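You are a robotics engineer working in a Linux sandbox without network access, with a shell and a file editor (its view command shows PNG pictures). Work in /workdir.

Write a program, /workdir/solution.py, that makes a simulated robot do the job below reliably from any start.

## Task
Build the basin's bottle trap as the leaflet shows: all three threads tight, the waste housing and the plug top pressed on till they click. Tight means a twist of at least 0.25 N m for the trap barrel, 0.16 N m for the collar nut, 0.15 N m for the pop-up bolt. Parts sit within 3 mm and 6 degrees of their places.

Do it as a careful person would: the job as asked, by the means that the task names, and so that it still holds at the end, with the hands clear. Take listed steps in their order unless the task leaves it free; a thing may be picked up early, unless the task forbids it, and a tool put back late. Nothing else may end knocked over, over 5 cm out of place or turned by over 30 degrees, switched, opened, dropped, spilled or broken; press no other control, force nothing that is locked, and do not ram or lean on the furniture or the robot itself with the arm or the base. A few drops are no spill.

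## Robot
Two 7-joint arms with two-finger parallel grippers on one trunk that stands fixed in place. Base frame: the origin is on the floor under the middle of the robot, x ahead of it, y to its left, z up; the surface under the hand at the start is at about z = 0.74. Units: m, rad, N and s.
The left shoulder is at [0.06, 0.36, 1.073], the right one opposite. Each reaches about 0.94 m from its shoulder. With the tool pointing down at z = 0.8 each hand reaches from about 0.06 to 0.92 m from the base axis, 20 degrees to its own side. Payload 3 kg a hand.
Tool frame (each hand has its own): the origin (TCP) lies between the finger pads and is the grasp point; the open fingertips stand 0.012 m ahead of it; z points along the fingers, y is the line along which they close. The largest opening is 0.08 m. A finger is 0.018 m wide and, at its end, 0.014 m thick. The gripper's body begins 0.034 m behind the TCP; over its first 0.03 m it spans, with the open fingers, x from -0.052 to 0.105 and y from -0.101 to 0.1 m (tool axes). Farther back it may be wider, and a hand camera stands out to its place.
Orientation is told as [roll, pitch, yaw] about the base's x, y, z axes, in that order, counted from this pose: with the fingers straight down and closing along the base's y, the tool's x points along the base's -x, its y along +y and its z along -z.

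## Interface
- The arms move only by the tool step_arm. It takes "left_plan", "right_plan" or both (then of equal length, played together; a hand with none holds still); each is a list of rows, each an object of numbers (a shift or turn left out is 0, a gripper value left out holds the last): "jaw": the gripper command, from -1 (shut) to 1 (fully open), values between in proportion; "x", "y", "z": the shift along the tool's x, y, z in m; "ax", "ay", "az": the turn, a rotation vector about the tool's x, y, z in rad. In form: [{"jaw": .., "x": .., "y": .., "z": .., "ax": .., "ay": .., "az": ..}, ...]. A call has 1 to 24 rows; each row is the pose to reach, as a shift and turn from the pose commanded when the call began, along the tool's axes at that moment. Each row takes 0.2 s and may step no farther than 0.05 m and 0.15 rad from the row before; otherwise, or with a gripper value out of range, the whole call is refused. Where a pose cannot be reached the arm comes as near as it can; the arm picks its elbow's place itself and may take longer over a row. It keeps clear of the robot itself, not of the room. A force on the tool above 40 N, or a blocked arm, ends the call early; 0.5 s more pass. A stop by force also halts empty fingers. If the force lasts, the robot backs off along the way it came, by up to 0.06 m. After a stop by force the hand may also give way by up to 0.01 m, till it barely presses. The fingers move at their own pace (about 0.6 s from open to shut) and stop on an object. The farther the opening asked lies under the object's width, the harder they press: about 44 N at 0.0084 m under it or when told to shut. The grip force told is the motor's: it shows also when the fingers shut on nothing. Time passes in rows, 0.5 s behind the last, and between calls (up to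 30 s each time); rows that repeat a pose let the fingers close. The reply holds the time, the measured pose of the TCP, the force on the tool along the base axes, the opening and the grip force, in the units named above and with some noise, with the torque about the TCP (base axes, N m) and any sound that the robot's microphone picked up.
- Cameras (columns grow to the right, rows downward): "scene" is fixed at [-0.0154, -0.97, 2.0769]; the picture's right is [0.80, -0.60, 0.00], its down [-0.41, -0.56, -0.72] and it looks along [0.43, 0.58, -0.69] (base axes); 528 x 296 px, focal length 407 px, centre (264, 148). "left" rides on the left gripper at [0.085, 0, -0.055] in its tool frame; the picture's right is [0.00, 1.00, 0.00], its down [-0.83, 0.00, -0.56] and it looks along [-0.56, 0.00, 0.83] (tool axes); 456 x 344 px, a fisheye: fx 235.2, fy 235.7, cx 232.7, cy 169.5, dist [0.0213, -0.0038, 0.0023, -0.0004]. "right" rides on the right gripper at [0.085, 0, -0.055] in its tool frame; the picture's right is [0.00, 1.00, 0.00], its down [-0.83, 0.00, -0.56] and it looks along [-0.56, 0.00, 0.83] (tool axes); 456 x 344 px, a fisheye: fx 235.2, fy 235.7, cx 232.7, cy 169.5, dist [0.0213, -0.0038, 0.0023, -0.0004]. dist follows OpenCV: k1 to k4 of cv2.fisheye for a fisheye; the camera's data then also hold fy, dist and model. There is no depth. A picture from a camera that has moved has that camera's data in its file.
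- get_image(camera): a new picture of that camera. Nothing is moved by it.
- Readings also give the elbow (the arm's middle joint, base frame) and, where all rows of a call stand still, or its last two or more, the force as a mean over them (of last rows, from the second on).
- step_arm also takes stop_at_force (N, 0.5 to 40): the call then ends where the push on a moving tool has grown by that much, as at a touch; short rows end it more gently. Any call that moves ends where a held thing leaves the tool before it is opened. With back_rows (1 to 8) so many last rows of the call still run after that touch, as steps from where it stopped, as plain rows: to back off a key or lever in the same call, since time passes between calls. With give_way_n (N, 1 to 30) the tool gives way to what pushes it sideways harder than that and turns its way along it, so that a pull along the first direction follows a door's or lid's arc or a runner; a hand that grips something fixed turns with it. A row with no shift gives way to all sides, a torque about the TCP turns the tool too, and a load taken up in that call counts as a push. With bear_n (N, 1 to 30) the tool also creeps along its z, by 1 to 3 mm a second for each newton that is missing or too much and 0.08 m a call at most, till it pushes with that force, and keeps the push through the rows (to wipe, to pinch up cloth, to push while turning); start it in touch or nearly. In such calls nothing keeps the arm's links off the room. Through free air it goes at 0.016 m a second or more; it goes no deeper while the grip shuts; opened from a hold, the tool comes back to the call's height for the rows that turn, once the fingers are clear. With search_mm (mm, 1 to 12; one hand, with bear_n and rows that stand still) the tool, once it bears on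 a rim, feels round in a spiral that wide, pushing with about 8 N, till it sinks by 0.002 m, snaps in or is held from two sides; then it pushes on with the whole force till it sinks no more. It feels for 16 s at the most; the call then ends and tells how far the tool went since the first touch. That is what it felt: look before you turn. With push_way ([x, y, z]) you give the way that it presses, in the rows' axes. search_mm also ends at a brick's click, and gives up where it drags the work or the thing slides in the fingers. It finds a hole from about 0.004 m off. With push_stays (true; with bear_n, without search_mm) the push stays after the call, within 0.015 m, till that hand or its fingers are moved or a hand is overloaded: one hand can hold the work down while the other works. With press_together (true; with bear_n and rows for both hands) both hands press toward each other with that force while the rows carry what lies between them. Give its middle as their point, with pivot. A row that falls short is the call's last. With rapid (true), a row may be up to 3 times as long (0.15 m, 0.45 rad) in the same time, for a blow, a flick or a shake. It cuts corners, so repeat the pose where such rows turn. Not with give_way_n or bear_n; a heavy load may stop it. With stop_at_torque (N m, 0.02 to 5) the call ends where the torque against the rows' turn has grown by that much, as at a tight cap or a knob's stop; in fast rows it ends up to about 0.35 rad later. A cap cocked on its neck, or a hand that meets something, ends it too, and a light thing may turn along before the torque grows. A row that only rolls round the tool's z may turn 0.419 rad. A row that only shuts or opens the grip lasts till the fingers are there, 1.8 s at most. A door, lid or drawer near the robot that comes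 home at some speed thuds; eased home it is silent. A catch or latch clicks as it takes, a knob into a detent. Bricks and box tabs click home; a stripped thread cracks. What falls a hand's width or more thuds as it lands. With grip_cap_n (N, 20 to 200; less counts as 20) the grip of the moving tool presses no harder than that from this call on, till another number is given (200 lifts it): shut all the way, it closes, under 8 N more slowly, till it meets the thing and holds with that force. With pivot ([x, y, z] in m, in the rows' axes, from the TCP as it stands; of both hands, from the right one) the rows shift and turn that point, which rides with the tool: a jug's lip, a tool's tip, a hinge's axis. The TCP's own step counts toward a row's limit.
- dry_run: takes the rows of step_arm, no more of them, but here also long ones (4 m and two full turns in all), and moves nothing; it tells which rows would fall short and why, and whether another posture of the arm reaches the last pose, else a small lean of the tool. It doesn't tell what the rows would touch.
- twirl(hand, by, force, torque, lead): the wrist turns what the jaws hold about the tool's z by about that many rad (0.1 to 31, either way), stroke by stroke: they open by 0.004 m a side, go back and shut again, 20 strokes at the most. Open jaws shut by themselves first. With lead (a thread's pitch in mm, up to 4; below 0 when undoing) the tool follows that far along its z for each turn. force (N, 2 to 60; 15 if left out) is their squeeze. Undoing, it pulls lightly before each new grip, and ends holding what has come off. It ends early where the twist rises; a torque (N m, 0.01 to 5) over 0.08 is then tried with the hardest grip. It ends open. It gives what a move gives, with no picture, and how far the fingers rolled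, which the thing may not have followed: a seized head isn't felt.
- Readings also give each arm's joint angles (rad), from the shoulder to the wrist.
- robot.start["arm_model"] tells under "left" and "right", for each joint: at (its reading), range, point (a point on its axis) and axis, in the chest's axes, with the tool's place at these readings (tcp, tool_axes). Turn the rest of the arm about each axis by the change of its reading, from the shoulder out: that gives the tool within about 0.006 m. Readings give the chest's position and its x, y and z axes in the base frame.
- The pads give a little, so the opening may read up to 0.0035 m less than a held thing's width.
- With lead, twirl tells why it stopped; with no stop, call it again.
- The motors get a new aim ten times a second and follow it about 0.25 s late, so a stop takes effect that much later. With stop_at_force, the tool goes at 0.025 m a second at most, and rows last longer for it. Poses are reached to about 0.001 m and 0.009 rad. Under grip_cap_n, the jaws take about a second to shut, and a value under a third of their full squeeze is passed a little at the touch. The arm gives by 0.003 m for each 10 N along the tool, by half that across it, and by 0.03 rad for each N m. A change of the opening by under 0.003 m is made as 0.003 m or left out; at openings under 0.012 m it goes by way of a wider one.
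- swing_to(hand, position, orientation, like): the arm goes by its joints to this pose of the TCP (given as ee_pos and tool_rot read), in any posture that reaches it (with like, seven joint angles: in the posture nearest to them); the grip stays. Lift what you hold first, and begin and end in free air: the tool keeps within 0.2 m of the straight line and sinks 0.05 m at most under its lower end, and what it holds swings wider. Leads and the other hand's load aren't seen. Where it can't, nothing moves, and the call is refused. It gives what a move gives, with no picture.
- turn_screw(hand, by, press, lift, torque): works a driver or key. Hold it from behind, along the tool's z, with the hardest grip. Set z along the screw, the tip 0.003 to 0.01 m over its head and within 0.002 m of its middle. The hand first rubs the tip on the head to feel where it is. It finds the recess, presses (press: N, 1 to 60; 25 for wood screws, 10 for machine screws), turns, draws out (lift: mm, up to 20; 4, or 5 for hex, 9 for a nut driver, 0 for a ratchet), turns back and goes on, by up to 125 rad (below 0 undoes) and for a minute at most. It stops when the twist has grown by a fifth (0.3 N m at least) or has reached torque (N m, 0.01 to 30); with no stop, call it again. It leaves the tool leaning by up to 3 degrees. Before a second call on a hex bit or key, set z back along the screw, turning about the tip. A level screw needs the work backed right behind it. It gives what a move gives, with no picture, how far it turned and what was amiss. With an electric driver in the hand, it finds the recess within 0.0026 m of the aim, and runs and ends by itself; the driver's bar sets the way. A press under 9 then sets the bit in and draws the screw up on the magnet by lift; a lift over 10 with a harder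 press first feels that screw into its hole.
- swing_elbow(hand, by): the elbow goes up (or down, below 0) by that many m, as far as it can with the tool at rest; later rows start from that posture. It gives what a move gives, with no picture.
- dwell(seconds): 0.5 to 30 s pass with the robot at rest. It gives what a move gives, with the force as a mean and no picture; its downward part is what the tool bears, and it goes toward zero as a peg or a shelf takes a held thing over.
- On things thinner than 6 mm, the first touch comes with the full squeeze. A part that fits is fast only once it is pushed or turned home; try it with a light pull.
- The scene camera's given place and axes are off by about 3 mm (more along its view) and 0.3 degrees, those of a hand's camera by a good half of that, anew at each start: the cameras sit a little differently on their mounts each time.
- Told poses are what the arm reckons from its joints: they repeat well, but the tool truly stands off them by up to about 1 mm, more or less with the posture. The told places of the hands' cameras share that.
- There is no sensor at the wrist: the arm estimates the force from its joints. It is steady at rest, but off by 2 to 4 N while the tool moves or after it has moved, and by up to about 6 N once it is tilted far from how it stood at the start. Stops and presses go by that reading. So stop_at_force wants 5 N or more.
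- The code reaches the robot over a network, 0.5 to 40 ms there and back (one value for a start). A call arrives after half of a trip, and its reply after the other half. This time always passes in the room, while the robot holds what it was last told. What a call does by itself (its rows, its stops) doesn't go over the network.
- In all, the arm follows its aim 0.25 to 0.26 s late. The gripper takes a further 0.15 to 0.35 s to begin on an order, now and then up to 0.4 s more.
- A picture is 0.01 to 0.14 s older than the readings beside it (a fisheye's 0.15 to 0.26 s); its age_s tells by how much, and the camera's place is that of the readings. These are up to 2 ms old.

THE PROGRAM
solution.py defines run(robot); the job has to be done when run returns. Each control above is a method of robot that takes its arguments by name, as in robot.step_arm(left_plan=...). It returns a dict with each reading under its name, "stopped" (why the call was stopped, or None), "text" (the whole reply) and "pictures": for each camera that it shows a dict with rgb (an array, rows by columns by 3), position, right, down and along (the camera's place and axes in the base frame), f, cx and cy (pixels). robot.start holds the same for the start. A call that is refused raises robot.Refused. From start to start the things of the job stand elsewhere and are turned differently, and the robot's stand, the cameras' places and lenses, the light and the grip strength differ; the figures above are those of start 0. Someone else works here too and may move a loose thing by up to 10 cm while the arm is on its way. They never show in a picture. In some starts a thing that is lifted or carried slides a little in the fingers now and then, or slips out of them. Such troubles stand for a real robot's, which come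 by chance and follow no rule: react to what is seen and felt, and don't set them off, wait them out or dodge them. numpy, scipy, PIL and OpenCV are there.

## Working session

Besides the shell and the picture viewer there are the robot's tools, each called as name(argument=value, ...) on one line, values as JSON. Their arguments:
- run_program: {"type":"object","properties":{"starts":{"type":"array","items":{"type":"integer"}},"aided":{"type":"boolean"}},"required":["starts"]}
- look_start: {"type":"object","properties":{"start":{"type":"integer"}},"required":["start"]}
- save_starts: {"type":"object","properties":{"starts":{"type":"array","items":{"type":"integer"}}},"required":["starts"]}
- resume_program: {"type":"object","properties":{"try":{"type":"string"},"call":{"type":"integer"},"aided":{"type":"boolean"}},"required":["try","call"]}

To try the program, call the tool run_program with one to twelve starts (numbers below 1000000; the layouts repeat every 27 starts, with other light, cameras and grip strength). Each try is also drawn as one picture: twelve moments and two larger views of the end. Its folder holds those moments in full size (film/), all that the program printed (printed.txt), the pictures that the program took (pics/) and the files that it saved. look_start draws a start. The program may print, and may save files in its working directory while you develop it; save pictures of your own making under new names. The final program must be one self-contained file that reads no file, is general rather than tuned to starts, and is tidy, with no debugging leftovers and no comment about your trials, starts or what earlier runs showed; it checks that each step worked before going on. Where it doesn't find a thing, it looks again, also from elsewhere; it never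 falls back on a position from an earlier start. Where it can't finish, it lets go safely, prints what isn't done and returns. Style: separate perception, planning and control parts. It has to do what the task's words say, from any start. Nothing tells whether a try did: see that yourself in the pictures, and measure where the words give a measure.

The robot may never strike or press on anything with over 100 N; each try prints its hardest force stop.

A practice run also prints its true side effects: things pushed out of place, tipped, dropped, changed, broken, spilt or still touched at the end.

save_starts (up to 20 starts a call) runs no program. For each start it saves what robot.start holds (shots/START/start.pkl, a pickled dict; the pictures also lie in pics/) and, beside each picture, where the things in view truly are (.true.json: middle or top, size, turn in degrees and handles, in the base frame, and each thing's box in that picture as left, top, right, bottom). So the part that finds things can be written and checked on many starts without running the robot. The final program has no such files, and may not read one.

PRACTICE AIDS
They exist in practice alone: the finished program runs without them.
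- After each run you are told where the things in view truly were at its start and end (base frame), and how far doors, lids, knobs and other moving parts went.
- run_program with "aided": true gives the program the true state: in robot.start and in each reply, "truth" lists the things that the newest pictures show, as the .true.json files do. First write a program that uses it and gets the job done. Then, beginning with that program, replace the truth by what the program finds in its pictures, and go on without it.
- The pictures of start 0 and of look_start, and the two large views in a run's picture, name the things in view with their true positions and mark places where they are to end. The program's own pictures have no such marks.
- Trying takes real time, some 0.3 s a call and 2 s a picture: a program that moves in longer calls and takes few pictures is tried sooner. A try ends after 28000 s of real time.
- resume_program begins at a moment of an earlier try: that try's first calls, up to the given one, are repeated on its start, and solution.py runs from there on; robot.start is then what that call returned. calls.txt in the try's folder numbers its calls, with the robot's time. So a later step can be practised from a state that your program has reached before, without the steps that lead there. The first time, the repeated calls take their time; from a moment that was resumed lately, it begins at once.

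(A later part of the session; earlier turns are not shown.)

```bash
cd /workdir; cat > tmp/tab.py <<'E'
import json,glob,collections
T=collections.defaultdict(dict)
for s in list(range(29))+[54]:
    for f in glob.glob(f'shots/{s}/pics/*.true.json'):
        for t in json.load(open(f))['things']:
            T[t['name']][s]=t
for n,v in T.items():
    print(n)
    for s,t in v.items():
        print('  ',s,t['centre'],t['size'],t['yaw'],t['tilt'],t['foot_top_z'],{k:x for k,x in t.items() if k not in('name','centre','size','yaw','tilt','foot_top_z','box')} or '')
E
python3 tmp/tab.py
```

```text
hair sieve
   0 [0.623, 0.103, 0.777] [0.042, 0.042, 0.058] -169.0 0 [0.748, 0.806] 
   1 [0.774, 0.078, 0.777] [0.042, 0.042, 0.058] 88.0 0 [0.748, 0.806] 
   2 [0.666, -0.069, 0.777] [0.042, 0.042, 0.058] 59.0 0 [0.748, 0.806] 
   3 [0.63, 0.068, 0.777] [0.042, 0.042, 0.058] 12.0 0 [0.748, 0.806] 
   4 [0.729, 0.323, 0.777] [0.042, 0.042, 0.058] -135.0 0 [0.748, 0.806] 
   5 [0.83, -0.01, 0.777] [0.042, 0.042, 0.058] -53.0 0 [0.748, 0.806] 
   6 [0.867, 0.201, 0.777] [0.042, 0.042, 0.058] 169.0 0 [0.748, 0.806] 
   7 [0.637, 0.0, 0.777] [0.042, 0.042, 0.058] -66.0 0 [0.748, 0.806] 
   8 [0.738, 0.355, 0.774] [0.042, 0.042, 0.058] -29.0 18 [0.737, 0.81] 
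   9 [0.883, 0.32, 0.773] [0.042, 0.042, 0.058] 166.0 17 [0.738, 0.809] 
   10 [0.636, 0.022, 0.777] [0.042, 0.042, 0.058] -179.0 0 [0.748, 0.806] 
   11 [0.747, 0.27, 0.777] [0.042, 0.042, 0.058] 23.0 0 [0.748, 0.806] 
   12 [0.778, 0.161, 0.777] [0.042, 0.042, 0.058] -32.0 0 [0.748, 0.806] 
   13 [0.769, 0.139, 0.777] [0.042, 0.042, 0.058] 150.0 0 [0.748, 0.806] 
   14 [0.76, 0.199, 0.777] [0.042, 0.042, 0.058] -81.0 0 [0.748, 0.806] 
   15 [0.691, 0.213, 0.777] [0.042, 0.042, 0.058] -33.0 0 [0.748, 0.806] 
   16 [0.746, 0.216, 0.777] [0.042, 0.042, 0.058] -50.0 0 [0.748, 0.806] 
   17 [0.846, 0.233, 0.777] [0.042, 0.042, 0.058] 14.0 0 [0.748, 0.806] 
   18 [0.632, 0.028, 0.777] [0.042, 0.042, 0.058] -145.0 0 [0.748, 0.806] 
   19 [0.675, -0.004, 0.777] [0.042, 0.042, 0.058] -121.0 0 [0.748, 0.806] 
   20 [0.758, 0.166, 0.777] [0.042, 0.042, 0.058] 126.0 0 [0.748, 0.806] 
   21 [0.668, 0.247, 0.777] [0.042, 0.042, 0.058] -87.0 0 [0.748, 0.806] 
   22 [0.811, 0.258, 0.777] [0.042, 0.042, 0.058] -66.0 0 [0.748, 0.806] 
   23 [0.835, 0.355, 0.777] [0.042, 0.042, 0.058] -110.0 0 [0.748, 0.806] 
   24 [0.653, 0.021, 0.777] [0.042, 0.042, 0.058] -165.0 0 [0.748, 0.806] 
   25 [0.746, -0.137, 0.777] [0.042, 0.042, 0.058] 169.0 0 [0.748, 0.806] 
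   26 [0.78, 0.048, 0.777] [0.042, 0.042, 0.058] -81.0 0 [0.748, 0.806] 
   27 [0.623, 0.103, 0.777] [0.042, 0.042, 0.058] -169.0 0 [0.748, 0.806] 
   28 [0.774, 0.078, 0.777] [0.042, 0.042, 0.058] 88.0 0 [0.748, 0.806] 
   54 [0.623, 0.103, 0.777] [0.042, 0.042, 0.058] -169.0 0 [0.748, 0.806] 
base seal
   0 [0.672, 0.205, 0.759] [0.058, 0.058, 0.005] -90.0 0 [0.757, 0.762] 
   1 [0.672, 0.105, 0.759] [0.058, 0.058, 0.005] -90.0 0 [0.757, 0.762] 
   2 [0.672, 0.105, 0.759] [0.058, 0.058, 0.005] -90.0 0 [0.757, 0.762] 
   3 [0.672, 0.205, 0.759] [0.058, 0.058, 0.005] -90.0 0 [0.757, 0.762] 
   4 [0.672, 0.105, 0.759] [0.058, 0.058, 0.005] -90.0 0 [0.757, 0.762] 
   5 [0.672, 0.105, 0.759] [0.058, 0.058, 0.005] -90.0 0 [0.757, 0.762] 
   6 [0.672, 0.105, 0.759] [0.058, 0.058, 0.005] -90.0 0 [0.757, 0.762] 
   7 [0.672, 0.155, 0.759] [0.058, 0.058, 0.005] -90.0 0 [0.757, 0.762] 
   8 [0.672, 0.105, 0.759] [0.058, 0.058, 0.005] -90.0 0 [0.757, 0.762] 
   9 [0.672, 0.105, 0.759] [0.058, 0.058, 0.005] -90.0 0 [0.757, 0.762] 
   10 [0.672, 0.105, 0.759] [0.058, 0.058, 0.005] -90.0 0 [0.757, 0.762] 
   11 [0.672, 0.105, 0.759] [0.058, 0.058, 0.005] -90.0 0 [0.757, 0.762] 
   12 [0.672, 0.205, 0.759] [0.058, 0.058, 0.005] -90.0 0 [0.757, 0.762] 
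   13 [0.672, 0.105, 0.759] [0.058, 0.058, 0.005] -90.0 0 [0.757, 0.762] 
   14 [0.672, 0.205, 0.759] [0.058, 0.058, 0.005] -90.0 0 [0.757, 0.762] 
   15 [0.722, 0.105, 0.759] [0.058, 0.058, 0.005] -90.0 0 [0.757, 0.762] 
   16 [0.672, 0.105, 0.759] [0.058, 0.058, 0.005] -90.0 0 [0.757, 0.762] 
   17 [0.722, 0.105, 0.759] [0.058, 0.058, 0.005] -90.0 0 [0.757, 0.762] 
   18 [0.672, 0.105, 0.759] [0.058, 0.058, 0.005] -90.0 0 [0.757, 0.762] 
   19 [0.722, 0.205, 0.759] [0.058, 0.058, 0.005] -90.0 0 [0.757, 0.762] 
   20 [0.672, 0.105, 0.759] [0.058, 0.058, 0.005] -90.0 0 [0.757, 0.762] 
   21 [0.672, 0.155, 0.759] [0.058, 0.058, 0.005] -90.0 0 [0.757, 0.762] 
   22 [0.672, 0.205, 0.759] [0.058, 0.058, 0.005] -90.0 0 [0.757, 0.762] 
   23 [0.672, 0.155, 0.759] [0.058, 0.058, 0.005] -90.0 0 [0.757, 0.762] 
   24 [0.672, 0.205, 0.759] [0.058, 0.058, 0.005] -90.0 0 [0.757, 0.762] 
   25 [0.672, 0.105, 0.759] [0.058, 0.058, 0.005] -90.0 0 [0.757, 0.762] 
   26 [0.672, 0.105, 0.759] [0.058, 0.058, 0.005] -90.0 0 [0.757, 0.762] 
   27 [0.672, 0.205, 0.759] [0.058, 0.058, 0.005] -90.0 0 [0.757, 0.762] 
   28 [0.672, 0.105, 0.759] [0.058, 0.058, 0.005] -90.0 0 [0.757, 0.762] 
   54 [0.672, 0.205, 0.759] [0.058, 0.058, 0.005] -90.0 0 [0.757, 0.762] 
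dip tube
   0 [0.842, 0.393, 0.797] [0.032, 0.032, 0.098] -134.0 0 [0.748, 0.846] 
   1 [0.688, 0.297, 0.797] [0.032, 0.032, 0.098] -105.0 0 [0.748, 0.846] 
   2 [0.797, 0.175, 0.797] [0.032, 0.032, 0.098] 73.0 0 [0.748, 0.846] 
   3 [0.837, 0.353, 0.797] [0.032, 0.032, 0.098] -118.0 0 [0.748, 0.846] 
   4 [0.726, 0.04, 0.797] [0.032, 0.032, 0.098] -122.0 0 [0.748, 0.846] 
   5 [0.76, 0.171, 0.797] [0.032, 0.032, 0.098] -178.0 0 [0.748, 0.846] 
   6 [0.719, 0.224, 0.797] [0.032, 0.032, 0.098] -17.0 0 [0.748, 0.846] 
   7 [0.774, 0.129, 0.797] [0.032, 0.032, 0.098] -51.0 0 [0.748, 0.846] 
   8 [0.841, 0.181, 0.797] [0.032, 0.032, 0.098] 174.0 0 [0.748, 0.846] 
   9 [0.767, 0.247, 0.797] [0.032, 0.032, 0.098] -178.0 0 [0.748, 0.846] 
   10 [0.806, 0.067, 0.797] [0.032, 0.032, 0.098] -89.0 0 [0.748, 0.846] 
   11 [0.765, 0.402, 0.756] [0.032, 0.032, 0.098] 179.0 90 [0.737, 0.775] 
   12 [0.742, 0.351, 0.797] [0.032, 0.032, 0.098] -167.0 0 [0.748, 0.846] 
   13 [0.761, 0.253, 0.797] [0.032, 0.032, 0.098] 14.0 0 [0.748, 0.846] 
   14 [0.646, 0.29, 0.797] [0.032, 0.032, 0.098] -7.0 0 [0.748, 0.846] 
   15 [0.838, 0.041, 0.797] [0.032, 0.032, 0.098] -164.0 0 [0.748, 0.846] 
   16 [0.73, 0.039, 0.797] [0.032, 0.032, 0.098] 155.0 0 [0.748, 0.846] 
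   17 [0.686, 0.308, 0.797] [0.032, 0.032, 0.098] 119.0 0 [0.748, 0.846] 
   18 [0.827, 0.15, 0.797] [0.032, 0.032, 0.098] 58.0 0 [0.748, 0.846] 
   19 [0.905, 0.265, 0.797] [0.032, 0.032, 0.098] -159.0 0 [0.748, 0.846] 
   20 [0.781, 0.096, 0.797] [0.032, 0.032, 0.098] -118.0 0 [0.748, 0.846] 
   21 [0.851, 0.358, 0.797] [0.032, 0.032, 0.098] -128.0 0 [0.748, 0.846] 
   22 [0.84, 0.4, 0.797] [0.032, 0.032, 0.098] 31.0 0 [0.748, 0.846] 
   23 [0.701, 0.236, 0.797] [0.032, 0.032, 0.098] 90.0 0 [0.748, 0.846] 
   24 [0.65, 0.389, 0.797] [0.032, 0.032, 0.098] 136.0 0 [0.748, 0.846] 
   25 [0.892, 0.386, 0.756] [0.032, 0.032, 0.098] 133.0 90 [0.734, 0.779] 
   26 [0.818, 0.318, 0.797] [0.032, 0.032, 0.098] -157.0 0 [0.748, 0.846] 
   27 [0.842, 0.393, 0.797] [0.032, 0.032, 0.098] -134.0 0 [0.748, 0.846] 
   28 [0.688, 0.297, 0.797] [0.032, 0.032, 0.098] -105.0 0 [0.748, 0.846] 
   54 [0.842, 0.393, 0.797] [0.032, 0.032, 0.098] -134.0 0 [0.748, 0.846] 
tube washer
   0 [0.708, 0.365, 0.751] [0.039, 0.039, 0.007] 75.0 0 [0.748, 0.755] 
   1 [0.848, 0.179, 0.751] [0.039, 0.039, 0.007] -153.0 0 [0.748, 0.755] 
   2 [0.817, -0.04, 0.751] [0.039, 0.039, 0.007] 170.0 0 [0.748, 0.755] 
   3 [0.712, 0.263, 0.751] [0.039, 0.039, 0.007] -17.0 0 [0.748, 0.755] 
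   4 [0.864, 0.28, 0.751] [0.039, 0.039, 0.007] 57.0 0 [0.748, 0.755] 
   5 [0.843, 0.23, 0.751] [0.039, 0.039, 0.007] 159.0 0 [0.748, 0.755] 
   6 [0.613, -0.002, 0.751] [0.039, 0.039, 0.007] 123.0 0 [0.748, 0.755] 
   7 [0.743, 0.36, 0.751] [0.039, 0.039, 0.007] 114.0 0 [0.748, 0.755] 
   8 [0.872, 0.235, 0.75] [0.039, 0.039, 0.007] 95.0 21 [0.739, 0.761] 
   9 [0.684, 0.196, 0.751] [0.039, 0.039, 0.007] 15.0 0 [0.748, 0.755] 
   10 [0.837, 0.336, 0.751] [0.039, 0.039, 0.007] -126.0 0 [0.748, 0.755] 
   11 [0.766, 0.171, 0.751] [0.039, 0.039, 0.007] 87.0 0 [0.748, 0.755] 
   12 [0.689, 0.423, 0.751] [0.039, 0.039, 0.007] 83.0 0 [0.748, 0.755] 
   13 [0.815, -0.049, 0.751] [0.039, 0.039, 0.007] 123.0 0 [0.748, 0.755] 
   14 [0.782, 0.448, 0.749] [0.039, 0.039, 0.007] -14.0 18 [0.739, 0.76] 
   15 [0.881, 0.222, 0.751] [0.039, 0.039, 0.007] -136.0 0 [0.748, 0.755] 
   16 [0.614, 0.132, 0.751] [0.039, 0.039, 0.007] -80.0 0 [0.748, 0.755] 
   17 [0.916, 0.206, 0.751] [0.039, 0.039, 0.007] 164.0 0 [0.748, 0.755] 
   18 [0.74, 0.157, 0.751] [0.039, 0.039, 0.007] -114.0 0 [0.748, 0.755] 
   19 [0.862, 0.42, 0.751] [0.039, 0.039, 0.007] 21.0 0 [0.748, 0.755] 
   20 [0.616, 0.054, 0.751] [0.039, 0.039, 0.007] -79.0 0 [0.748, 0.755] 
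   21 [0.711, 0.09, 0.751] [0.039, 0.039, 0.007] -117.0 0 [0.748, 0.755] 
   22 [0.813, 0.023, 0.751] [0.039, 0.039, 0.007] 139.0 0 [0.748, 0.755] 
   23 [0.874, 0.25, 0.749] [0.039, 0.039, 0.007] -60.0 19 [0.737, 0.762] 
   24 [0.873, 0.384, 0.75] [0.039, 0.039, 0.007] 124.0 20 [0.737, 0.763] 
   25 [0.746, 0.319, 0.751] [0.039, 0.039, 0.007] 34.0 0 [0.748, 0.755] 
   26 [0.659, 0.066, 0.751] [0.039, 0.039, 0.007] 117.0 0 [0.748, 0.755] 
   27 [0.708, 0.365, 0.751] [0.039, 0.039, 0.007] 75.0 0 [0.748, 0.755] 
   28 [0.848, 0.179, 0.751] [0.039, 0.039, 0.007] -153.0 0 [0.748, 0.755] 
   54 [0.708, 0.365, 0.751] [0.039, 0.039, 0.007] 75.0 0 [0.748, 0.755] 
waste gasket
   0 [0.672, -0.155, 0.76] [0.058, 0.058, 0.006] -90.0 0 [0.757, 0.763] 
   1 [0.672, -0.255, 0.76] [0.058, 0.058, 0.006] -90.0 0 [0.757, 0.763] 
   2 [0.672, -0.255, 0.76] [0.058, 0.058, 0.006] -90.0 0 [0.757, 0.763] 
   3 [0.672, -0.155, 0.76] [0.058, 0.058, 0.006] -90.0 0 [0.757, 0.763] 
   4 [0.672, -0.255, 0.76] [0.058, 0.058, 0.006] -90.0 0 [0.757, 0.763] 
   5 [0.672, -0.255, 0.76] [0.058, 0.058, 0.006] -90.0 0 [0.757, 0.763] 
   6 [0.672, -0.255, 0.76] [0.058, 0.058, 0.006] -90.0 0 [0.757, 0.763] 
   7 [0.672, -0.205, 0.76] [0.058, 0.058, 0.006] -90.0 0 [0.757, 0.763] 
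   8 [0.672, -0.255, 0.76] [0.058, 0.058, 0.006] -90.0 0 [0.757, 0.763] 
   9 [0.672, -0.255, 0.76] [0.058, 0.058, 0.006] -90.0 0 [0.757, 0.763] 
   10 [0.672, -0.255, 0.76] [0.058, 0.058, 0.006] -90.0 0 [0.757, 0.763] 
   11 [0.672, -0.255, 0.76] [0.058, 0.058, 0.006] -90.0 0 [0.757, 0.763] 
   12 [0.672, -0.155, 0.76] [0.058, 0.058, 0.006] -90.0 0 [0.757, 0.763] 
   13 [0.672, -0.255, 0.76] [0.058, 0.058, 0.006] -90.0 0 [0.757, 0.763] 
   14 [0.672, -0.155, 0.76] [0.058, 0.058, 0.006] -90.0 0 [0.757, 0.763] 
   15 [0.722, -0.255, 0.76] [0.058, 0.058, 0.006] -90.0 0 [0.757, 0.763] 
   16 [0.672, -0.255, 0.76] [0.058, 0.058, 0.006] -90.0 0 [0.757, 0.763] 
   17 [0.722, -0.255, 0.76] [0.058, 0.058, 0.006] -90.0 0 [0.757, 0.763] 
   18 [0.672, -0.255, 0.76] [0.058, 0.058, 0.006] -90.0 0 [0.757, 0.763] 
   19 [0.722, -0.155, 0.76] [0.058, 0.058, 0.006] -90.0 0 [0.757, 0.763] 
   20 [0.672, -0.255, 0.76] [0.058, 0.058, 0.006] -90.0 0 [0.757, 0.763] 
   21 [0.672, -0.205, 0.76] [0.058, 0.058, 0.006] -90.0 0 [0.757, 0.763] 
   22 [0.672, -0.155, 0.76] [0.058, 0.058, 0.006] -90.0 0 [0.757, 0.763] 
   23 [0.672, -0.205, 0.76] [0.058, 0.058, 0.006] -90.0 0 [0.757, 0.763] 
   24 [0.672, -0.155, 0.76] [0.058, 0.058, 0.006] -90.0 0 [0.757, 0.763] 
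   25 [0.672, -0.255, 0.76] [0.058, 0.058, 0.006] -90.0 0 [0.757, 0.763] 
   26 [0.672, -0.255, 0.76] [0.058, 0.058, 0.006] -90.0 0 [0.757, 0.763] 
   27 [0.672, -0.155, 0.76] [0.058, 0.058, 0.006] -90.0 0 [0.757, 0.763] 
   28 [0.672, -0.255, 0.76] [0.058, 0.058, 0.006] -90.0 0 [0.757, 0.763] 
   54 [0.672, -0.155, 0.76] [0.058, 0.058, 0.006] -90.0 0 [0.757, 0.763] 
strainer flange
   0 [0.652, -0.299, 0.757] [0.059, 0.059, 0.019] 88.0 0 [0.748, 0.767] 
   1 [0.769, -0.223, 0.757] [0.059, 0.059, 0.019] -112.0 0 [0.748, 0.767] 
   2 [0.771, -0.279, 0.757] [0.059, 0.059, 0.019] 0.0 0 [0.748, 0.767] 
   3 [0.754, -0.098, 0.757] [0.059, 0.059, 0.019] 95.0 0 [0.748, 0.767] 
   4 [0.794, -0.293, 0.757] [0.059, 0.059, 0.019] 2.0 0 [0.748, 0.767] 
   5 [0.804, -0.334, 0.757] [0.059, 0.059, 0.019] -164.0 0 [0.748, 0.767] 
   6 [0.802, -0.255, 0.757] [0.059, 0.059, 0.019] -90.0 0 [0.748, 0.767] 
   7 [0.789, -0.172, 0.757] [0.059, 0.059, 0.019] 176.0 0 [0.748, 0.767] 
   8 [0.628, -0.379, 0.757] [0.059, 0.059, 0.019] -4.0 0 [0.748, 0.767] 
   9 [0.802, -0.255, 0.757] [0.059, 0.059, 0.019] -90.0 0 [0.748, 0.767] 
   10 [0.823, -0.225, 0.757] [0.059, 0.059, 0.019] -114.0 0 [0.748, 0.767] 
   11 [0.779, -0.261, 0.757] [0.059, 0.059, 0.019] 62.0 0 [0.748, 0.767] 
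   12 [0.802, -0.155, 0.757] [0.059, 0.059, 0.019] -90.0 0 [0.748, 0.767] 
   13 [0.821, -0.273, 0.757] [0.059, 0.059, 0.019] -4.0 0 [0.748, 0.767] 
   14 [0.802, -0.155, 0.757] [0.059, 0.059, 0.019] -90.0 0 [0.748, 0.767] 
   15 [0.692, 0.004, 0.757] [0.059, 0.059, 0.019] -118.0 0 [0.748, 0.767] 
   16 [0.797, -0.122, 0.757] [0.059, 0.059, 0.019] 73.0 0 [0.748, 0.767] 
   17 [0.834, -0.268, 0.757] [0.059, 0.059, 0.019] -84.0 0 [0.748, 0.767] 
   18 [0.63, -0.082, 0.757] [0.059, 0.059, 0.019] -64.0 0 [0.748, 0.767] 
   19 [0.794, -0.136, 0.757] [0.059, 0.059, 0.019] 2.0 0 [0.748, 0.767] 
   20 [0.658, -0.166, 0.757] [0.059, 0.059, 0.019] -106.0 0 [0.748, 0.767] 
   21 [0.827, -0.159, 0.757] [0.059, 0.059, 0.019] 91.0 0 [0.748, 0.767] 
   22 [0.634, 0.035, 0.757] [0.059, 0.059, 0.019] 124.0 0 [0.748, 0.767] 
   23 [0.826, 0.038, 0.757] [0.059, 0.059, 0.019] 95.0 0 [0.748, 0.767] 
   24 [0.806, -0.19, 0.757] [0.059, 0.059, 0.019] 93.0 0 [0.748, 0.767] 
   25 [0.817, -0.08, 0.757] [0.059, 0.059, 0.019] 3.0 0 [0.748, 0.767] 
   26 [0.788, -0.226, 0.757] [0.059, 0.059, 0.019] 156.0 0 [0.748, 0.767] 
   27 [0.652, -0.299, 0.757] [0.059, 0.059, 0.019] 88.0 0 [0.748, 0.767] 
   28 [0.769, -0.223, 0.757] [0.059, 0.059, 0.019] -112.0 0 [0.748, 0.767] 
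   54 [0.652, -0.299, 0.757] [0.059, 0.059, 0.019] 88.0 0 [0.748, 0.767] 
trap barrel
   0 [0.788, 0.154, 0.772] [0.093, 0.058, 0.072] 26.0 93 [0.733, 0.811] 
   1 [0.752, 0.177, 0.772] [0.093, 0.058, 0.072] -91.0 93 [0.733, 0.811] 
   2 [0.608, 0.266, 0.768] [0.093, 0.058, 0.072] -28.0 102 [0.727, 0.809] 
   3 [0.818, 0.174, 0.772] [0.093, 0.058, 0.072] -21.0 93 [0.733, 0.811] 
   4 [0.758, 0.205, 0.772] [0.093, 0.058, 0.072] 98.0 93 [0.733, 0.811] 
   5 [0.634, 0.254, 0.772] [0.093, 0.058, 0.072] 113.0 93 [0.733, 0.811] 
   6 [0.648, 0.322, 0.772] [0.093, 0.058, 0.072] -1.0 90 [0.735, 0.808] 
   7 [0.62, 0.368, 0.77] [0.093, 0.058, 0.072] 153.0 93 [0.726, 0.814] 
   8 [0.724, 0.199, 0.772] [0.093, 0.058, 0.072] 176.0 93 [0.733, 0.811] 
   9 [0.636, 0.297, 0.771] [0.093, 0.058, 0.072] -165.0 93 [0.73, 0.813] 
   10 [0.838, 0.203, 0.772] [0.093, 0.058, 0.072] -170.0 93 [0.733, 0.811] 
   11 [0.877, 0.276, 0.77] [0.093, 0.058, 0.072] 36.0 94 [0.725, 0.814] 
   12 [0.866, 0.325, 0.772] [0.093, 0.058, 0.072] -97.0 90 [0.735, 0.808] 
   13 [0.618, 0.03, 0.77] [0.093, 0.058, 0.072] 167.0 93 [0.726, 0.814] 
   14 [0.617, 0.385, 0.77] [0.093, 0.058, 0.072] 173.0 93 [0.726, 0.814] 
   15 [0.778, 0.259, 0.772] [0.093, 0.058, 0.072] 80.0 93 [0.733, 0.811] 
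   16 [0.736, 0.345, 0.769] [0.093, 0.058, 0.072] -146.0 108 [0.725, 0.813] 
   17 [0.764, 0.261, 0.772] [0.093, 0.058, 0.072] 101.0 93 [0.733, 0.811] 
   18 [0.671, 0.296, 0.772] [0.093, 0.058, 0.072] 149.0 93 [0.733, 0.811] 
   19 [0.717, 0.31, 0.772] [0.093, 0.058, 0.072] -173.0 93 [0.733, 0.811] 
   20 [0.617, 0.307, 0.771] [0.093, 0.058, 0.072] -116.0 93 [0.728, 0.813] 
   21 [0.603, 0.043, 0.767] [0.093, 0.058, 0.072] -7.0 93 [0.733, 0.8] 
   22 [0.682, 0.381, 0.772] [0.093, 0.058, 0.072] -7.0 93 [0.733, 0.811] 
   23 [0.663, 0.362, 0.772] [0.093, 0.058, 0.072] 21.0 93 [0.733, 0.811] 
   24 [0.813, 0.27, 0.772] [0.093, 0.058, 0.072] -177.0 93 [0.733, 0.811] 
   25 [0.768, 0.205, 0.772] [0.093, 0.058, 0.072] 164.0 93 [0.733, 0.811] 
   26 [0.748, 0.215, 0.772] [0.093, 0.058, 0.072] 109.0 93 [0.733, 0.811] 
   27 [0.788, 0.154, 0.772] [0.093, 0.058, 0.072] 26.0 93 [0.733, 0.811] 
   28 [0.752, 0.177, 0.772] [0.093, 0.058, 0.072] -91.0 93 [0.733, 0.811] 
   54 [0.788, 0.154, 0.772] [0.093, 0.058, 0.072] 26.0 93 [0.733, 0.811] 
collar nut
   0 [0.64, -0.006, 0.758] [0.05, 0.05, 0.021] -40.0 0 [0.748, 0.769] 
   1 [0.812, -0.118, 0.758] [0.05, 0.05, 0.021] 125.0 0 [0.748, 0.769] 
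   2 [0.604, -0.402, 0.755] [0.05, 0.05, 0.021] -91.0 11 [0.738, 0.772] 
   3 [0.814, -0.185, 0.758] [0.05, 0.05, 0.021] -60.0 0 [0.748, 0.769] 
   4 [0.725, -0.156, 0.758] [0.05, 0.05, 0.021] 46.0 0 [0.748, 0.769] 
   5 [0.672, -0.165, 0.758] [0.05, 0.05, 0.021] -90.0 0 [0.748, 0.769] 
   6 [0.695, -0.163, 0.758] [0.05, 0.05, 0.021] -132.0 0 [0.748, 0.769] 
   7 [0.639, -0.113, 0.758] [0.05, 0.05, 0.021] 26.0 0 [0.748, 0.769] 
   8 [0.735, -0.177, 0.758] [0.05, 0.05, 0.021] 104.0 0 [0.748, 0.769] 
   9 [0.73, -0.187, 0.758] [0.05, 0.05, 0.021] 88.0 0 [0.748, 0.769] 
   10 [0.602, -0.144, 0.756] [0.05, 0.05, 0.021] -90.0 14 [0.74, 0.773] 
   11 [0.641, -0.009, 0.758] [0.05, 0.05, 0.021] 72.0 0 [0.748, 0.769] 
   12 [0.605, -0.084, 0.757] [0.05, 0.05, 0.021] 98.0 16 [0.739, 0.775] 
   13 [0.633, -0.121, 0.758] [0.05, 0.05, 0.021] -132.0 0 [0.748, 0.769] 
   14 [0.647, 0.044, 0.758] [0.05, 0.05, 0.021] -94.0 0 [0.748, 0.769] 
   15 [0.775, -0.343, 0.758] [0.05, 0.05, 0.021] 89.0 0 [0.748, 0.769] 
   16 [0.672, -0.165, 0.758] [0.05, 0.05, 0.021] -90.0 0 [0.748, 0.769] 
   17 [0.685, 0.024, 0.758] [0.05, 0.05, 0.021] -33.0 0 [0.748, 0.769] 
   18 [0.803, 0.061, 0.758] [0.05, 0.05, 0.021] 60.0 0 [0.748, 0.769] 
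   19 [0.752, -0.017, 0.758] [0.05, 0.05, 0.021] 148.0 0 [0.748, 0.769] 
   20 [0.637, -0.051, 0.758] [0.05, 0.05, 0.021] 74.0 0 [0.748, 0.769] 
   21 [0.732, -0.083, 0.758] [0.05, 0.05, 0.021] -95.0 0 [0.748, 0.769] 
   22 [0.731, -0.239, 0.758] [0.05, 0.05, 0.021] 123.0 0 [0.748, 0.769] 
   23 [0.716, -0.288, 0.758] [0.05, 0.05, 0.021] -105.0 0 [0.748, 0.769] 
   24 [0.62, 0.131, 0.758] [0.05, 0.05, 0.021] 159.0 0 [0.748, 0.769] 
   25 [0.665, -0.004, 0.758] [0.05, 0.05, 0.021] 17.0 0 [0.748, 0.769] 
   26 [0.631, -0.153, 0.758] [0.05, 0.05, 0.021] 22.0 0 [0.748, 0.769] 
   27 [0.64, -0.006, 0.758] [0.05, 0.05, 0.021] -40.0 0 [0.748, 0.769] 
   28 [0.812, -0.118, 0.758] [0.05, 0.05, 0.021] 125.0 0 [0.748, 0.769] 
   54 [0.64, -0.006, 0.758] [0.05, 0.05, 0.021] -40.0 0 [0.748, 0.769] 
waste housing
   0 [0.824, -0.115, 0.769] [0.056, 0.056, 0.042] -34.0 0 [0.748, 0.79] 
   1 [0.618, 0.001, 0.769] [0.056, 0.056, 0.042] -108.0 0 [0.748, 0.79] 
   2 [0.811, 0.096, 0.769] [0.056, 0.056, 0.042] 107.0 0 [0.748, 0.79] 
   3 [0.819, 0.081, 0.769] [0.056, 0.056, 0.042] -92.0 0 [0.748, 0.79] 
   4 [0.802, 0.053, 0.769] [0.056, 0.056, 0.042] 167.0 0 [0.748, 0.79] 
   5 [0.792, -0.13, 0.769] [0.056, 0.056, 0.042] 118.0 0 [0.748, 0.79] 
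   6 [0.615, -0.082, 0.769] [0.056, 0.056, 0.042] 79.0 0 [0.748, 0.79] 
   7 [0.775, -0.067, 0.769] [0.056, 0.056, 0.042] 81.0 0 [0.748, 0.79] 
   8 [0.821, -0.082, 0.769] [0.056, 0.056, 0.042] 72.0 0 [0.748, 0.79] 
   9 [0.618, -0.057, 0.769] [0.056, 0.056, 0.042] -25.0 0 [0.748, 0.79] 
   10 [0.746, -0.139, 0.769] [0.056, 0.056, 0.042] -73.0 0 [0.748, 0.79] 
   11 [0.751, -0.163, 0.769] [0.056, 0.056, 0.042] -109.0 0 [0.748, 0.79] 
   12 [0.75, -0.044, 0.769] [0.056, 0.056, 0.042] -75.0 0 [0.748, 0.79] 
   13 [0.728, -0.142, 0.769] [0.056, 0.056, 0.042] 138.0 0 [0.748, 0.79] 
   14 [0.634, -0.235, 0.77] [0.056, 0.056, 0.042] -51.0 2 [0.747, 0.792] 
   15 [0.819, -0.135, 0.769] [0.056, 0.056, 0.042] 123.0 0 [0.748, 0.79] 
   16 [0.66, -0.053, 0.769] [0.056, 0.056, 0.042] 84.0 0 [0.748, 0.79] 
   17 [0.871, -0.03, 0.769] [0.056, 0.056, 0.042] 29.0 0 [0.748, 0.79] 
   18 [0.805, -0.12, 0.769] [0.056, 0.056, 0.042] 146.0 0 [0.748, 0.79] 
   19 [0.67, 0.096, 0.769] [0.056, 0.056, 0.042] 105.0 0 [0.748, 0.79] 
   20 [0.767, -0.163, 0.769] [0.056, 0.056, 0.042] -86.0 0 [0.748, 0.79] 
   21 [0.806, -0.063, 0.769] [0.056, 0.056, 0.042] -98.0 0 [0.748, 0.79] 
   22 [0.818, -0.207, 0.769] [0.056, 0.056, 0.042] -80.0 0 [0.748, 0.79] 
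   23 [0.658, 0.072, 0.769] [0.056, 0.056, 0.042] -130.0 0 [0.748, 0.79] 
   24 [0.817, 0.082, 0.769] [0.056, 0.056, 0.042] -88.0 0 [0.748, 0.79] 
   25 [0.666, -0.107, 0.769] [0.056, 0.056, 0.042] -158.0 0 [0.748, 0.79] 
   26 [0.824, -0.078, 0.769] [0.056, 0.056, 0.042] 170.0 0 [0.748, 0.79] 
   27 [0.824, -0.115, 0.769] [0.056, 0.056, 0.042] -34.0 0 [0.748, 0.79] 
   28 [0.618, 0.001, 0.769] [0.056, 0.056, 0.042] -108.0 0 [0.748, 0.79] 
   54 [0.824, -0.115, 0.769] [0.056, 0.056, 0.042] -34.0 0 [0.748, 0.79] 
pop-up bolt
   0 [0.84, -0.322, 0.751] [0.022, 0.022, 0.06] 157.0 91 [0.735, 0.767] 
   1 [0.734, -0.12, 0.759] [0.022, 0.022, 0.06] 15.0 90 [0.748, 0.77] 
   2 [0.723, -0.374, 0.759] [0.022, 0.022, 0.06] 70.0 90 [0.748, 0.77] 
   3 [0.623, -0.294, 0.759] [0.022, 0.022, 0.06] 65.0 90 [0.746, 0.772] 
   4 [0.889, -0.323, 0.751] [0.022, 0.022, 0.06] -120.0 91 [0.735, 0.767] 
   5 [0.738, -0.258, 0.759] [0.022, 0.022, 0.06] 30.0 90 [0.748, 0.77] 
   6 [0.817, -0.422, 0.751] [0.022, 0.022, 0.06] -153.0 91 [0.736, 0.767] 
   7 [0.706, -0.317, 0.759] [0.022, 0.022, 0.06] 85.0 90 [0.748, 0.77] 
   8 [0.74, -0.09, 0.759] [0.022, 0.022, 0.06] -37.0 90 [0.748, 0.77] 
   9 [0.802, -0.037, 0.759] [0.022, 0.022, 0.06] 45.0 90 [0.748, 0.77] 
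   10 [0.721, -0.392, 0.759] [0.022, 0.022, 0.06] 69.0 90 [0.748, 0.77] 
   11 [0.678, -0.149, 0.759] [0.022, 0.022, 0.06] 106.0 90 [0.746, 0.772] 
   12 [0.66, 0.006, 0.759] [0.022, 0.022, 0.06] -17.0 90 [0.748, 0.77] 
   13 [0.734, -0.28, 0.759] [0.022, 0.022, 0.06] 123.0 90 [0.748, 0.77] 
   14 [0.742, -0.008, 0.759] [0.022, 0.022, 0.06] -124.0 90 [0.748, 0.77] 
   15 [0.685, -0.091, 0.759] [0.022, 0.022, 0.06] 30.0 90 [0.748, 0.77] 
   16 [0.768, -0.191, 0.759] [0.022, 0.022, 0.06] -120.0 90 [0.746, 0.772] 
   17 [0.777, -0.41, 0.756] [0.022, 0.022, 0.06] -122.0 68 [0.732, 0.78] 
   18 [0.735, -0.186, 0.759] [0.022, 0.022, 0.06] 65.0 90 [0.748, 0.77] 
   19 [0.86, -0.155, 0.759] [0.022, 0.022, 0.06] 58.0 90 [0.748, 0.77] 
   20 [0.756, -0.336, 0.759] [0.022, 0.022, 0.06] 34.0 90 [0.748, 0.77] 
   21 [0.744, -0.157, 0.759] [0.022, 0.022, 0.06] -43.0 90 [0.748, 0.77] 
   22 [0.739, -0.064, 0.759] [0.022, 0.022, 0.06] 151.0 90 [0.748, 0.77] 
   23 [0.737, -0.194, 0.759] [0.022, 0.022, 0.06] 133.0 90 [0.748, 0.77] 
   24 [0.855, -0.257, 0.759] [0.022, 0.022, 0.06] 145.0 90 [0.748, 0.77] 
   25 [0.717, -0.39, 0.759] [0.022, 0.022, 0.06] 77.0 90 [0.746, 0.772] 
   26 [0.741, -0.107, 0.759] [0.022, 0.022, 0.06] 168.0 90 [0.748, 0.77] 
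   27 [0.84, -0.322, 0.751] [0.022, 0.022, 0.06] 157.0 91 [0.735, 0.767] 
   28 [0.734, -0.12, 0.759] [0.022, 0.022, 0.06] 15.0 90 [0.748, 0.77] 
   54 [0.84, -0.322, 0.751] [0.022, 0.022, 0.06] 157.0 91 [0.735, 0.767] 
plug top
   0 [0.733, -0.058, 0.758] [0.058, 0.058, 0.021] -174.0 0 [0.748, 0.769] 
   1 [0.804, -0.411, 0.755] [0.058, 0.058, 0.021] 15.0 21 [0.732, 0.778] 
   2 [0.849, -0.385, 0.758] [0.058, 0.058, 0.021] -70.0 0 [0.748, 0.769] 
   3 [0.79, -0.272, 0.758] [0.058, 0.058, 0.021] 103.0 0 [0.748, 0.769] 
   4 [0.749, -0.388, 0.758] [0.058, 0.058, 0.021] -79.0 0 [0.748, 0.769] 
   5 [0.633, -0.082, 0.758] [0.058, 0.058, 0.021] 86.0 0 [0.748, 0.769] 
   6 [0.772, -0.409, 0.756] [0.058, 0.058, 0.021] -102.0 25 [0.732, 0.779] 
   7 [0.81, -0.326, 0.758] [0.058, 0.058, 0.021] -170.0 0 [0.748, 0.769] 
   8 [0.656, -0.078, 0.758] [0.058, 0.058, 0.021] -24.0 0 [0.748, 0.769] 
   9 [0.748, -0.388, 0.758] [0.058, 0.058, 0.021] 162.0 0 [0.748, 0.769] 
   10 [0.829, -0.412, 0.755] [0.058, 0.058, 0.021] -179.0 20 [0.735, 0.775] 
   11 [0.815, -0.36, 0.758] [0.058, 0.058, 0.021] -166.0 0 [0.748, 0.769] 
   12 [0.714, -0.29, 0.758] [0.058, 0.058, 0.021] 114.0 0 [0.748, 0.769] 
   13 [0.812, -0.379, 0.758] [0.058, 0.058, 0.021] 116.0 0 [0.748, 0.769] 
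   14 [0.796, -0.282, 0.758] [0.058, 0.058, 0.021] 149.0 0 [0.748, 0.769] 
   15 [0.858, -0.388, 0.758] [0.058, 0.058, 0.021] 122.0 0 [0.748, 0.769] 
   16 [0.767, -0.304, 0.758] [0.058, 0.058, 0.021] -14.0 0 [0.748, 0.769] 
   17 [0.698, -0.411, 0.755] [0.058, 0.058, 0.021] 42.0 21 [0.731, 0.78] 
   18 [0.778, -0.356, 0.758] [0.058, 0.058, 0.021] -100.0 0 [0.748, 0.769] 
   19 [0.851, -0.294, 0.758] [0.058, 0.058, 0.021] -123.0 0 [0.748, 0.769] 
   20 [0.758, -0.41, 0.755] [0.058, 0.058, 0.021] -22.0 24 [0.73, 0.78] 
   21 [0.752, -0.32, 0.758] [0.058, 0.058, 0.021] 14.0 0 [0.748, 0.769] 
   22 [0.824, -0.308, 0.756] [0.058, 0.058, 0.021] -137.0 26 [0.728, 0.783] 
   23 [0.835, -0.314, 0.758] [0.058, 0.058, 0.021] 79.0 0 [0.748, 0.769] 
   24 [0.761, -0.299, 0.758] [0.058, 0.058, 0.021] -30.0 0 [0.748, 0.769] 
   25 [0.792, -0.36, 0.758] [0.058, 0.058, 0.021] 35.0 0 [0.748, 0.769] 
   26 [0.815, -0.399, 0.758] [0.058, 0.058, 0.021] 123.0 0 [0.748, 0.769] 
   27 [0.733, -0.058, 0.758] [0.058, 0.058, 0.021] -174.0 0 [0.748, 0.769] 
   28 [0.804, -0.411, 0.755] [0.058, 0.058, 0.021] 15.0 21 [0.732, 0.778] 
   54 [0.733, -0.058, 0.758] [0.058, 0.058, 0.021] -174.0 0 [0.748, 0.769] 
trap base
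   0 [0.74, 0.07, 0.776] [0.056, 0.056, 0.056] -90.0 0 [0.748, 0.804] 
   1 [0.74, -0.03, 0.776] [0.056, 0.056, 0.056] -90.0 0 [0.748, 0.804] 
   2 [0.74, -0.03, 0.776] [0.056, 0.056, 0.056] -90.0 0 [0.748, 0.804] 
   4 [0.74, -0.03, 0.776] [0.056, 0.056, 0.056] -90.0 0 [0.748, 0.804] 
   5 [0.74, -0.03, 0.776] [0.056, 0.056, 0.056] -90.0 0 [0.748, 0.804] 
   6 [0.74, -0.03, 0.776] [0.056, 0.056, 0.056] -90.0 0 [0.748, 0.804] 
   7 [0.74, 0.02, 0.776] [0.056, 0.056, 0.056] -90.0 0 [0.748, 0.804] 
   8 [0.74, -0.03, 0.776] [0.056, 0.056, 0.056] -90.0 0 [0.748, 0.804] 
   9 [0.74, -0.03, 0.776] [0.056, 0.056, 0.056] -90.0 0 [0.748, 0.804] 
   10 [0.74, -0.03, 0.776] [0.056, 0.056, 0.056] -90.0 0 [0.748, 0.804] 
   11 [0.74, -0.03, 0.776] [0.056, 0.056, 0.056] -90.0 0 [0.748, 0.804] 
   12 [0.74, 0.07, 0.776] [0.056, 0.056, 0.056] -90.0 0 [0.748, 0.804] 
   13 [0.74, -0.03, 0.776] [0.056, 0.056, 0.056] -90.0 0 [0.748, 0.804] 
   14 [0.74, 0.07, 0.776] [0.056, 0.056, 0.056] -90.0 0 [0.748, 0.804] 
   15 [0.79, -0.03, 0.776] [0.056, 0.056, 0.056] -90.0 0 [0.748, 0.804] 
   16 [0.74, -0.03, 0.776] [0.056, 0.056, 0.056] -90.0 0 [0.748, 0.804] 
   18 [0.74, -0.03, 0.776] [0.056, 0.056, 0.056] -90.0 0 [0.748, 0.804] 
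   19 [0.79, 0.07, 0.776] [0.056, 0.056, 0.056] -90.0 0 [0.748, 0.804] 
   20 [0.74, -0.03, 0.776] [0.056, 0.056, 0.056] -90.0 0 [0.748, 0.804] 
   21 [0.74, 0.02, 0.776] [0.056, 0.056, 0.056] -90.0 0 [0.748, 0.804] 
   22 [0.74, 0.07, 0.776] [0.056, 0.056, 0.056] -90.0 0 [0.748, 0.804] 
   23 [0.74, 0.02, 0.776] [0.056, 0.056, 0.056] -90.0 0 [0.748, 0.804] 
   24 [0.74, 0.07, 0.776] [0.056, 0.056, 0.056] -90.0 0 [0.748, 0.804] 
   25 [0.74, -0.03, 0.776] [0.056, 0.056, 0.056] -90.0 0 [0.748, 0.804] 
   26 [0.74, -0.03, 0.776] [0.056, 0.056, 0.056] -90.0 0 [0.748, 0.804] 
   27 [0.74, 0.07, 0.776] [0.056, 0.056, 0.056] -90.0 0 [0.748, 0.804] 
   28 [0.74, -0.03, 0.776] [0.056, 0.056, 0.056] -90.0 0 [0.748, 0.804] 
   54 [0.74, 0.07, 0.776] [0.056, 0.056, 0.056] -90.0 0 [0.748, 0.804] 
grey draining board
   0 [0.74, 0.07, 0.755] [0.74, 0.255, 0.03] -90.0 0 [0.74, 0.77] 
   1 [0.74, -0.03, 0.755] [0.74, 0.255, 0.03] -90.0 0 [0.74, 0.77] 
   2 [0.74, -0.03, 0.755] [0.74, 0.255, 0.03] -90.0 0 [0.74, 0.77] 
   4 [0.74, -0.03, 0.755] [0.74, 0.255, 0.03] -90.0 0 [0.74, 0.77] 
   5 [0.74, -0.03, 0.755] [0.74, 0.255, 0.03] -90.0 0 [0.74, 0.77] 
   6 [0.74, -0.03, 0.755] [0.74, 0.255, 0.03] -90.0 0 [0.74, 0.77] 
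   7 [0.74, 0.02, 0.755] [0.74, 0.255, 0.03] -90.0 0 [0.74, 0.77] 
   8 [0.74, -0.03, 0.755] [0.74, 0.255, 0.03] -90.0 0 [0.74, 0.77] 
   11 [0.74, -0.03, 0.755] [0.74, 0.255, 0.03] -90.0 0 [0.74, 0.77] 
   12 [0.74, 0.07, 0.755] [0.74, 0.255, 0.03] -90.0 0 [0.74, 0.77] 
   13 [0.74, -0.03, 0.755] [0.74, 0.255, 0.03] -90.0 0 [0.74, 0.77] 
   14 [0.74, 0.07, 0.755] [0.74, 0.255, 0.03] -90.0 0 [0.74, 0.77] 
   15 [0.79, -0.03, 0.755] [0.74, 0.255, 0.03] -90.0 0 [0.74, 0.77] 
   16 [0.74, -0.03, 0.755] [0.74, 0.255, 0.03] -90.0 0 [0.74, 0.77] 
   18 [0.74, -0.03, 0.755] [0.74, 0.255, 0.03] -90.0 0 [0.74, 0.77] 
   19 [0.79, 0.07, 0.755] [0.74, 0.255, 0.03] -90.0 0 [0.74, 0.77] 
   20 [0.74, -0.03, 0.755] [0.74, 0.255, 0.03] -90.0 0 [0.74, 0.77] 
   21 [0.74, 0.02, 0.755] [0.74, 0.255, 0.03] -90.0 0 [0.74, 0.77] 
   22 [0.74, 0.07, 0.755] [0.74, 0.255, 0.03] -90.0 0 [0.74, 0.77] 
   23 [0.74, 0.02, 0.755] [0.74, 0.255, 0.03] -90.0 0 [0.74, 0.77] 
   24 [0.74, 0.07, 0.755] [0.74, 0.255, 0.03] -90.0 0 [0.74, 0.77] 
   25 [0.74, -0.03, 0.755] [0.74, 0.255, 0.03] -90.0 0 [0.74, 0.77] 
   26 [0.74, -0.03, 0.755] [0.74, 0.255, 0.03] -90.0 0 [0.74, 0.77] 
   27 [0.74, 0.07, 0.755] [0.74, 0.255, 0.03] -90.0 0 [0.74, 0.77] 
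   28 [0.74, -0.03, 0.755] [0.74, 0.255, 0.03] -90.0 0 [0.74, 0.77] 
bottle trap leaflet
   0 [1.007, -0.049, 0.873] [0.42, 0.193, 0.265] -93.0 0 [0.74, 1.005] 
   12 [0.991, -0.037, 0.873] [0.42, 0.193, 0.265] -88.0 0 [0.74, 1.005] 
```

```bash
cd /workdir; cat > lib0.py <<'E'
import numpy as np, pickle, cv2
from scipy.spatial.transform import Rotation as Rot
R0=np.diag([-1.,1.,-1.])
def rpy2R(rpy): return Rot.from_euler('xyz',rpy).as_matrix()@R0
def R2rpy(R): return Rot.from_matrix(R@R0).as_euler('xyz')
CAMP=np.array([0.085,0,-0.055]); CAMA=np.array([-0.5626,0,0.8267])
class B:
    def __init__(s,robot):
        s.r=robot; s.last=dict(robot.start); s.n=0; s.saved=[]
    def upd(s,o):
        s.last.update({k:v for k,v in o.items()}); s.o=o; return o
    def pose(s,h): return np.array(s.last[h+'_ee_pos']), rpy2R(s.last[h+'_tool_rot'])
    def rows(s,h,p,R,jaw=None,step=0.04,astep=0.13):
        p0,Rr=s.pose(h); d=Rr.T@(np.array(p)-p0); rv=Rot.from_matrix(Rr.T@R).as_rotvec()
        n=int(max(1,np.ceil(np.linalg.norm(d)/step),np.ceil(np.linalg.norm(rv)/astep)))
        out=[]
        for i in range(1,n+1):
            a=d*i/n;b=rv*i/n
            row=dict(x=a[0],y=a[1],z=a[2],ax=b[0],ay=b[1],az=b[2])
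            row={k:float(v) for k,v in row.items()}
            if jaw is not None: row['jaw']=jaw
            out.append(row)
        return out
    def go(s,h,p,R=None,jaw=None,step=0.04,astep=0.13,**kw):
        if R is None: R=s.pose(h)[1]
        while True:
            rows=s.rows(h,p,R,jaw,step,astep)
            o=s.upd(s.r.step_arm(**{h+'_plan':rows[:24]},**kw))
            if o['stopped']: print('STOP',o['stopped']); return o
            if len(rows)<=24: return o
    def pic(s,c,name=None):
        o=s.r.get_image(camera=c); p=o['pictures'][c]
        s.saved.append(dict(name=name,cam=c,pic=p,truth=o.get('truth'),read={k:v for k,v in s.last.items() if k not in('pictures','truth','arm_model')}))
        return p
    def dump(s): pickle.dump(s.saved,open('saved.pkl','wb'))
    def look(s,h,target,dist,R,name=None):
        p=np.array(target)-R@CAMA*dist-R@CAMP
        s.go(h,p,R); return s.pic(h,name)
E
cat > e1.py <<'E'
def run(robot):
    b=B(robot)
    print(robot.start.keys()); print(robot.start.get('truth'))
    o=b.go('left',[0.55,0.45,1.05],rpy2R([0,0,0]))
    print(o['text']); print(o.keys(), o['pictures'].keys())
    R=rpy2R([0,-0.5,0])
    b.look('right',[0.985,-0.049,0.873],0.33,R,'all')
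    for z,x in ((0.96,1.03),(0.885,0.99),(0.82,0.95)):
        for y in (-0.17,-0.05,0.07):
            b.look('right',[x,y,z],0.19,R,f'{z}_{y}')
    o=robot.get_image(camera='scene'); print(o.keys(), o['text'])
    b.dump()
E
cat lib0.py e1.py > solution.py
```

```text
(no output)
```

run_program(starts=[0], aided=true)

```text
start 0: the program ran to its end; ended at 15 s after 22 calls; force stops 0; side effects: none; picture: runs/004_start0/film.png
truly, at the start (base frame, m): hair sieve middle [0.623, 0.103, 0.777], turned -169.0 degrees; base seal middle [0.672, 0.205, 0.759], turned -90.0 degrees; dip tube middle [0.842, 0.393, 0.797], turned -134.0 degrees; tube washer middle [0.708, 0.365, 0.751], turned 75.0 degrees; waste gasket middle [0.672, -0.155, 0.76], turned -90.0 degrees; strainer flange middle [0.652, -0.299, 0.757], turned 88.0 degrees; trap barrel middle [0.788, 0.154, 0.772], turned 26.0 degrees; collar nut middle [0.64, -0.006, 0.758], turned -40.0 degrees; waste housing middle [0.824, -0.115, 0.769], turned -34.0 degrees; pop-up bolt middle [0.84, -0.322, 0.751], turned 157.0 degrees; plug top middle [0.733, -0.058, 0.758], turned -174.0 degrees; trap base middle [0.74, 0.07, 0.776], turned -90.0 degrees; grey draining board middle [0.74, 0.07, 0.755], turned -90.0 degrees; bottle trap leaflet middle [1.007, -0.049, 0.873], turned -93.0 degrees
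truly, at the end (base frame, m): hair sieve middle [0.623, 0.103, 0.777], turned -169.0 degrees; base seal middle [0.672, 0.205, 0.759], turned -90.0 degrees; dip tube middle [0.842, 0.393, 0.797], turned -134.0 degrees; tube washer middle [0.708, 0.365, 0.751], turned 75.0 degrees; waste gasket middle [0.672, -0.155, 0.76], turned -90.0 degrees; strainer flange middle [0.652, -0.299, 0.757], turned 88.0 degrees; trap barrel middle [0.788, 0.154, 0.772], turned 26.0 degrees; collar nut middle [0.64, -0.006, 0.758], turned -40.0 degrees; waste housing middle [0.824, -0.115, 0.769], turned -34.0 degrees; pop-up bolt middle [0.84, -0.322, 0.751], turned 157.0 degrees; plug top middle [0.733, -0.058, 0.758], turned -174.0 degrees; bottle trap leaflet middle [1.007, -0.049, 0.873], turned -93.0 degrees; trap base middle [0.74, 0.07, 0.776], turned -90.0 degrees; grey draining board middle [0.74, 0.07, 0.755], turned -90.0 degrees
[0.748, 0.767]}, {'name': 'trap barrel', 'centre': [0.788, 0.154, 0.772], 'size': [0.093, 0.058, 0.072], 'yaw': 26.0, 'tilt': 93, 'foot_top_z': [0.733, 0.811]}, {'name': 'collar nut', 'centre': [0.64, -0.006, 0.758], 'size': [0.05, 0.05, 0.021], 'yaw': -40.0, 'tilt': 0, 'foot_top_z': [0.748, 0.769]}, {'name': 'waste housing', 'centre': [0.824, -0.115, 0.769], 'size': [0.056, 0.056, 0.042], 'yaw': -34.0, 'tilt': 0, 'foot_top_z': [0.748, 0.79]}, {'name': 'pop-up bolt', 'centre': [0.84, -0.322, 0.751], 'size': [0.022, 0.022, 0.06], 'yaw': 157.0, 'tilt': 91, 'foot_top_z': [0.735, 0.767]}, {'name': 'plug top', 'centre': [0.733, -0.058, 0.758], 'size': [0.058, 0.058, 0.021], 'yaw': -174.0, 'tilt': 0, 'foot_top_z': [0.748, 0.769]}, {'name': 'trap base', 'centre': [0.74, 0.07, 0.776], 'size': [0.056, 0.056, 0.056], 'yaw': -90.0, 'tilt': 0, 'foot_top_z': [0.748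, 0.804]}, {'name': 'grey draining board', 'centre': [0.74, 0.07, 0.755], 'size': [0.74, 0.255, 0.03], 'yaw': -90.0, 'tilt': 0, 'foot_top_z': [0.74, 0.77]}, {'name': 'bottle trap leaflet', 'centre': [1.007, -0.049, 0.873], 'size': [0.42, 0.193, 0.265], 'yaw': -93.0, 'tilt': 0, 'foot_top_z': [0.74, 1.005]}]
time_s: 1.3
left_ee_pos: [0.5498, 0.4501, 1.0495]
left_tool_rot: [-0.002, -0.002, 0.0]
left_contact_force: [0.6, -0.7, 1.0]
left_wrist_torque: [0.12, -0.06, 0.08]
left_width: 0.08
left_finger_force: 0.1
left_joint angles: [-0.093, -0.124, -0.089, 2.271, -0.01, 0.991, -0.175]
left_elbow: [0.1018, 0.371, 1.397]
right_ee_pos: [0.6199, -0.1653, 1.0029]
right_tool_rot: [0.0, -0.002, 0.002]
right_contact_force: [0.5, 0.5, 0.0]
right_wrist_torque: [-0.08, 0.0, -0.03]
right_width: 0.08
right_finger_force: 0.1
right_joint angles: [0.262, 0.202, 0.077, 1.99, -0.021, 0.949, 0.347]
right_elbow: [0.197, -0.317, 1.3661]
left joints allow a turn about the tool's z of: [3.491, -2.269]
chest position: [0.0001, -0.0001, 1.0731]
chest axes: [[1.0, 0.0001, -0.0001], [-0.0001, 1.0, 0.0002], [0.0001, -0.0002, 1.0]]
dict_keys(['stopped', 'text', 'time_s', 'left_ee_pos', 'left_tool_rot', 'left_contact_force', 'left_wrist_torque', 'left_width', 'left_finger_force', 'left_joint angles', 'left_elbow', 'right_ee_pos', 'right_tool_rot', 'right_contact_force', 'right_wrist_torque', 'right_width', 'right_finger_force', 'right_joint angles', 'right_elbow', "left joints allow a turn about the tool's z of", 'chest position', 'chest axes', 'truth', 'pictures']) dict_keys([])
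dict_keys(['stopped', 'text', 'taken', 'truth', 'pictures']) taken
```

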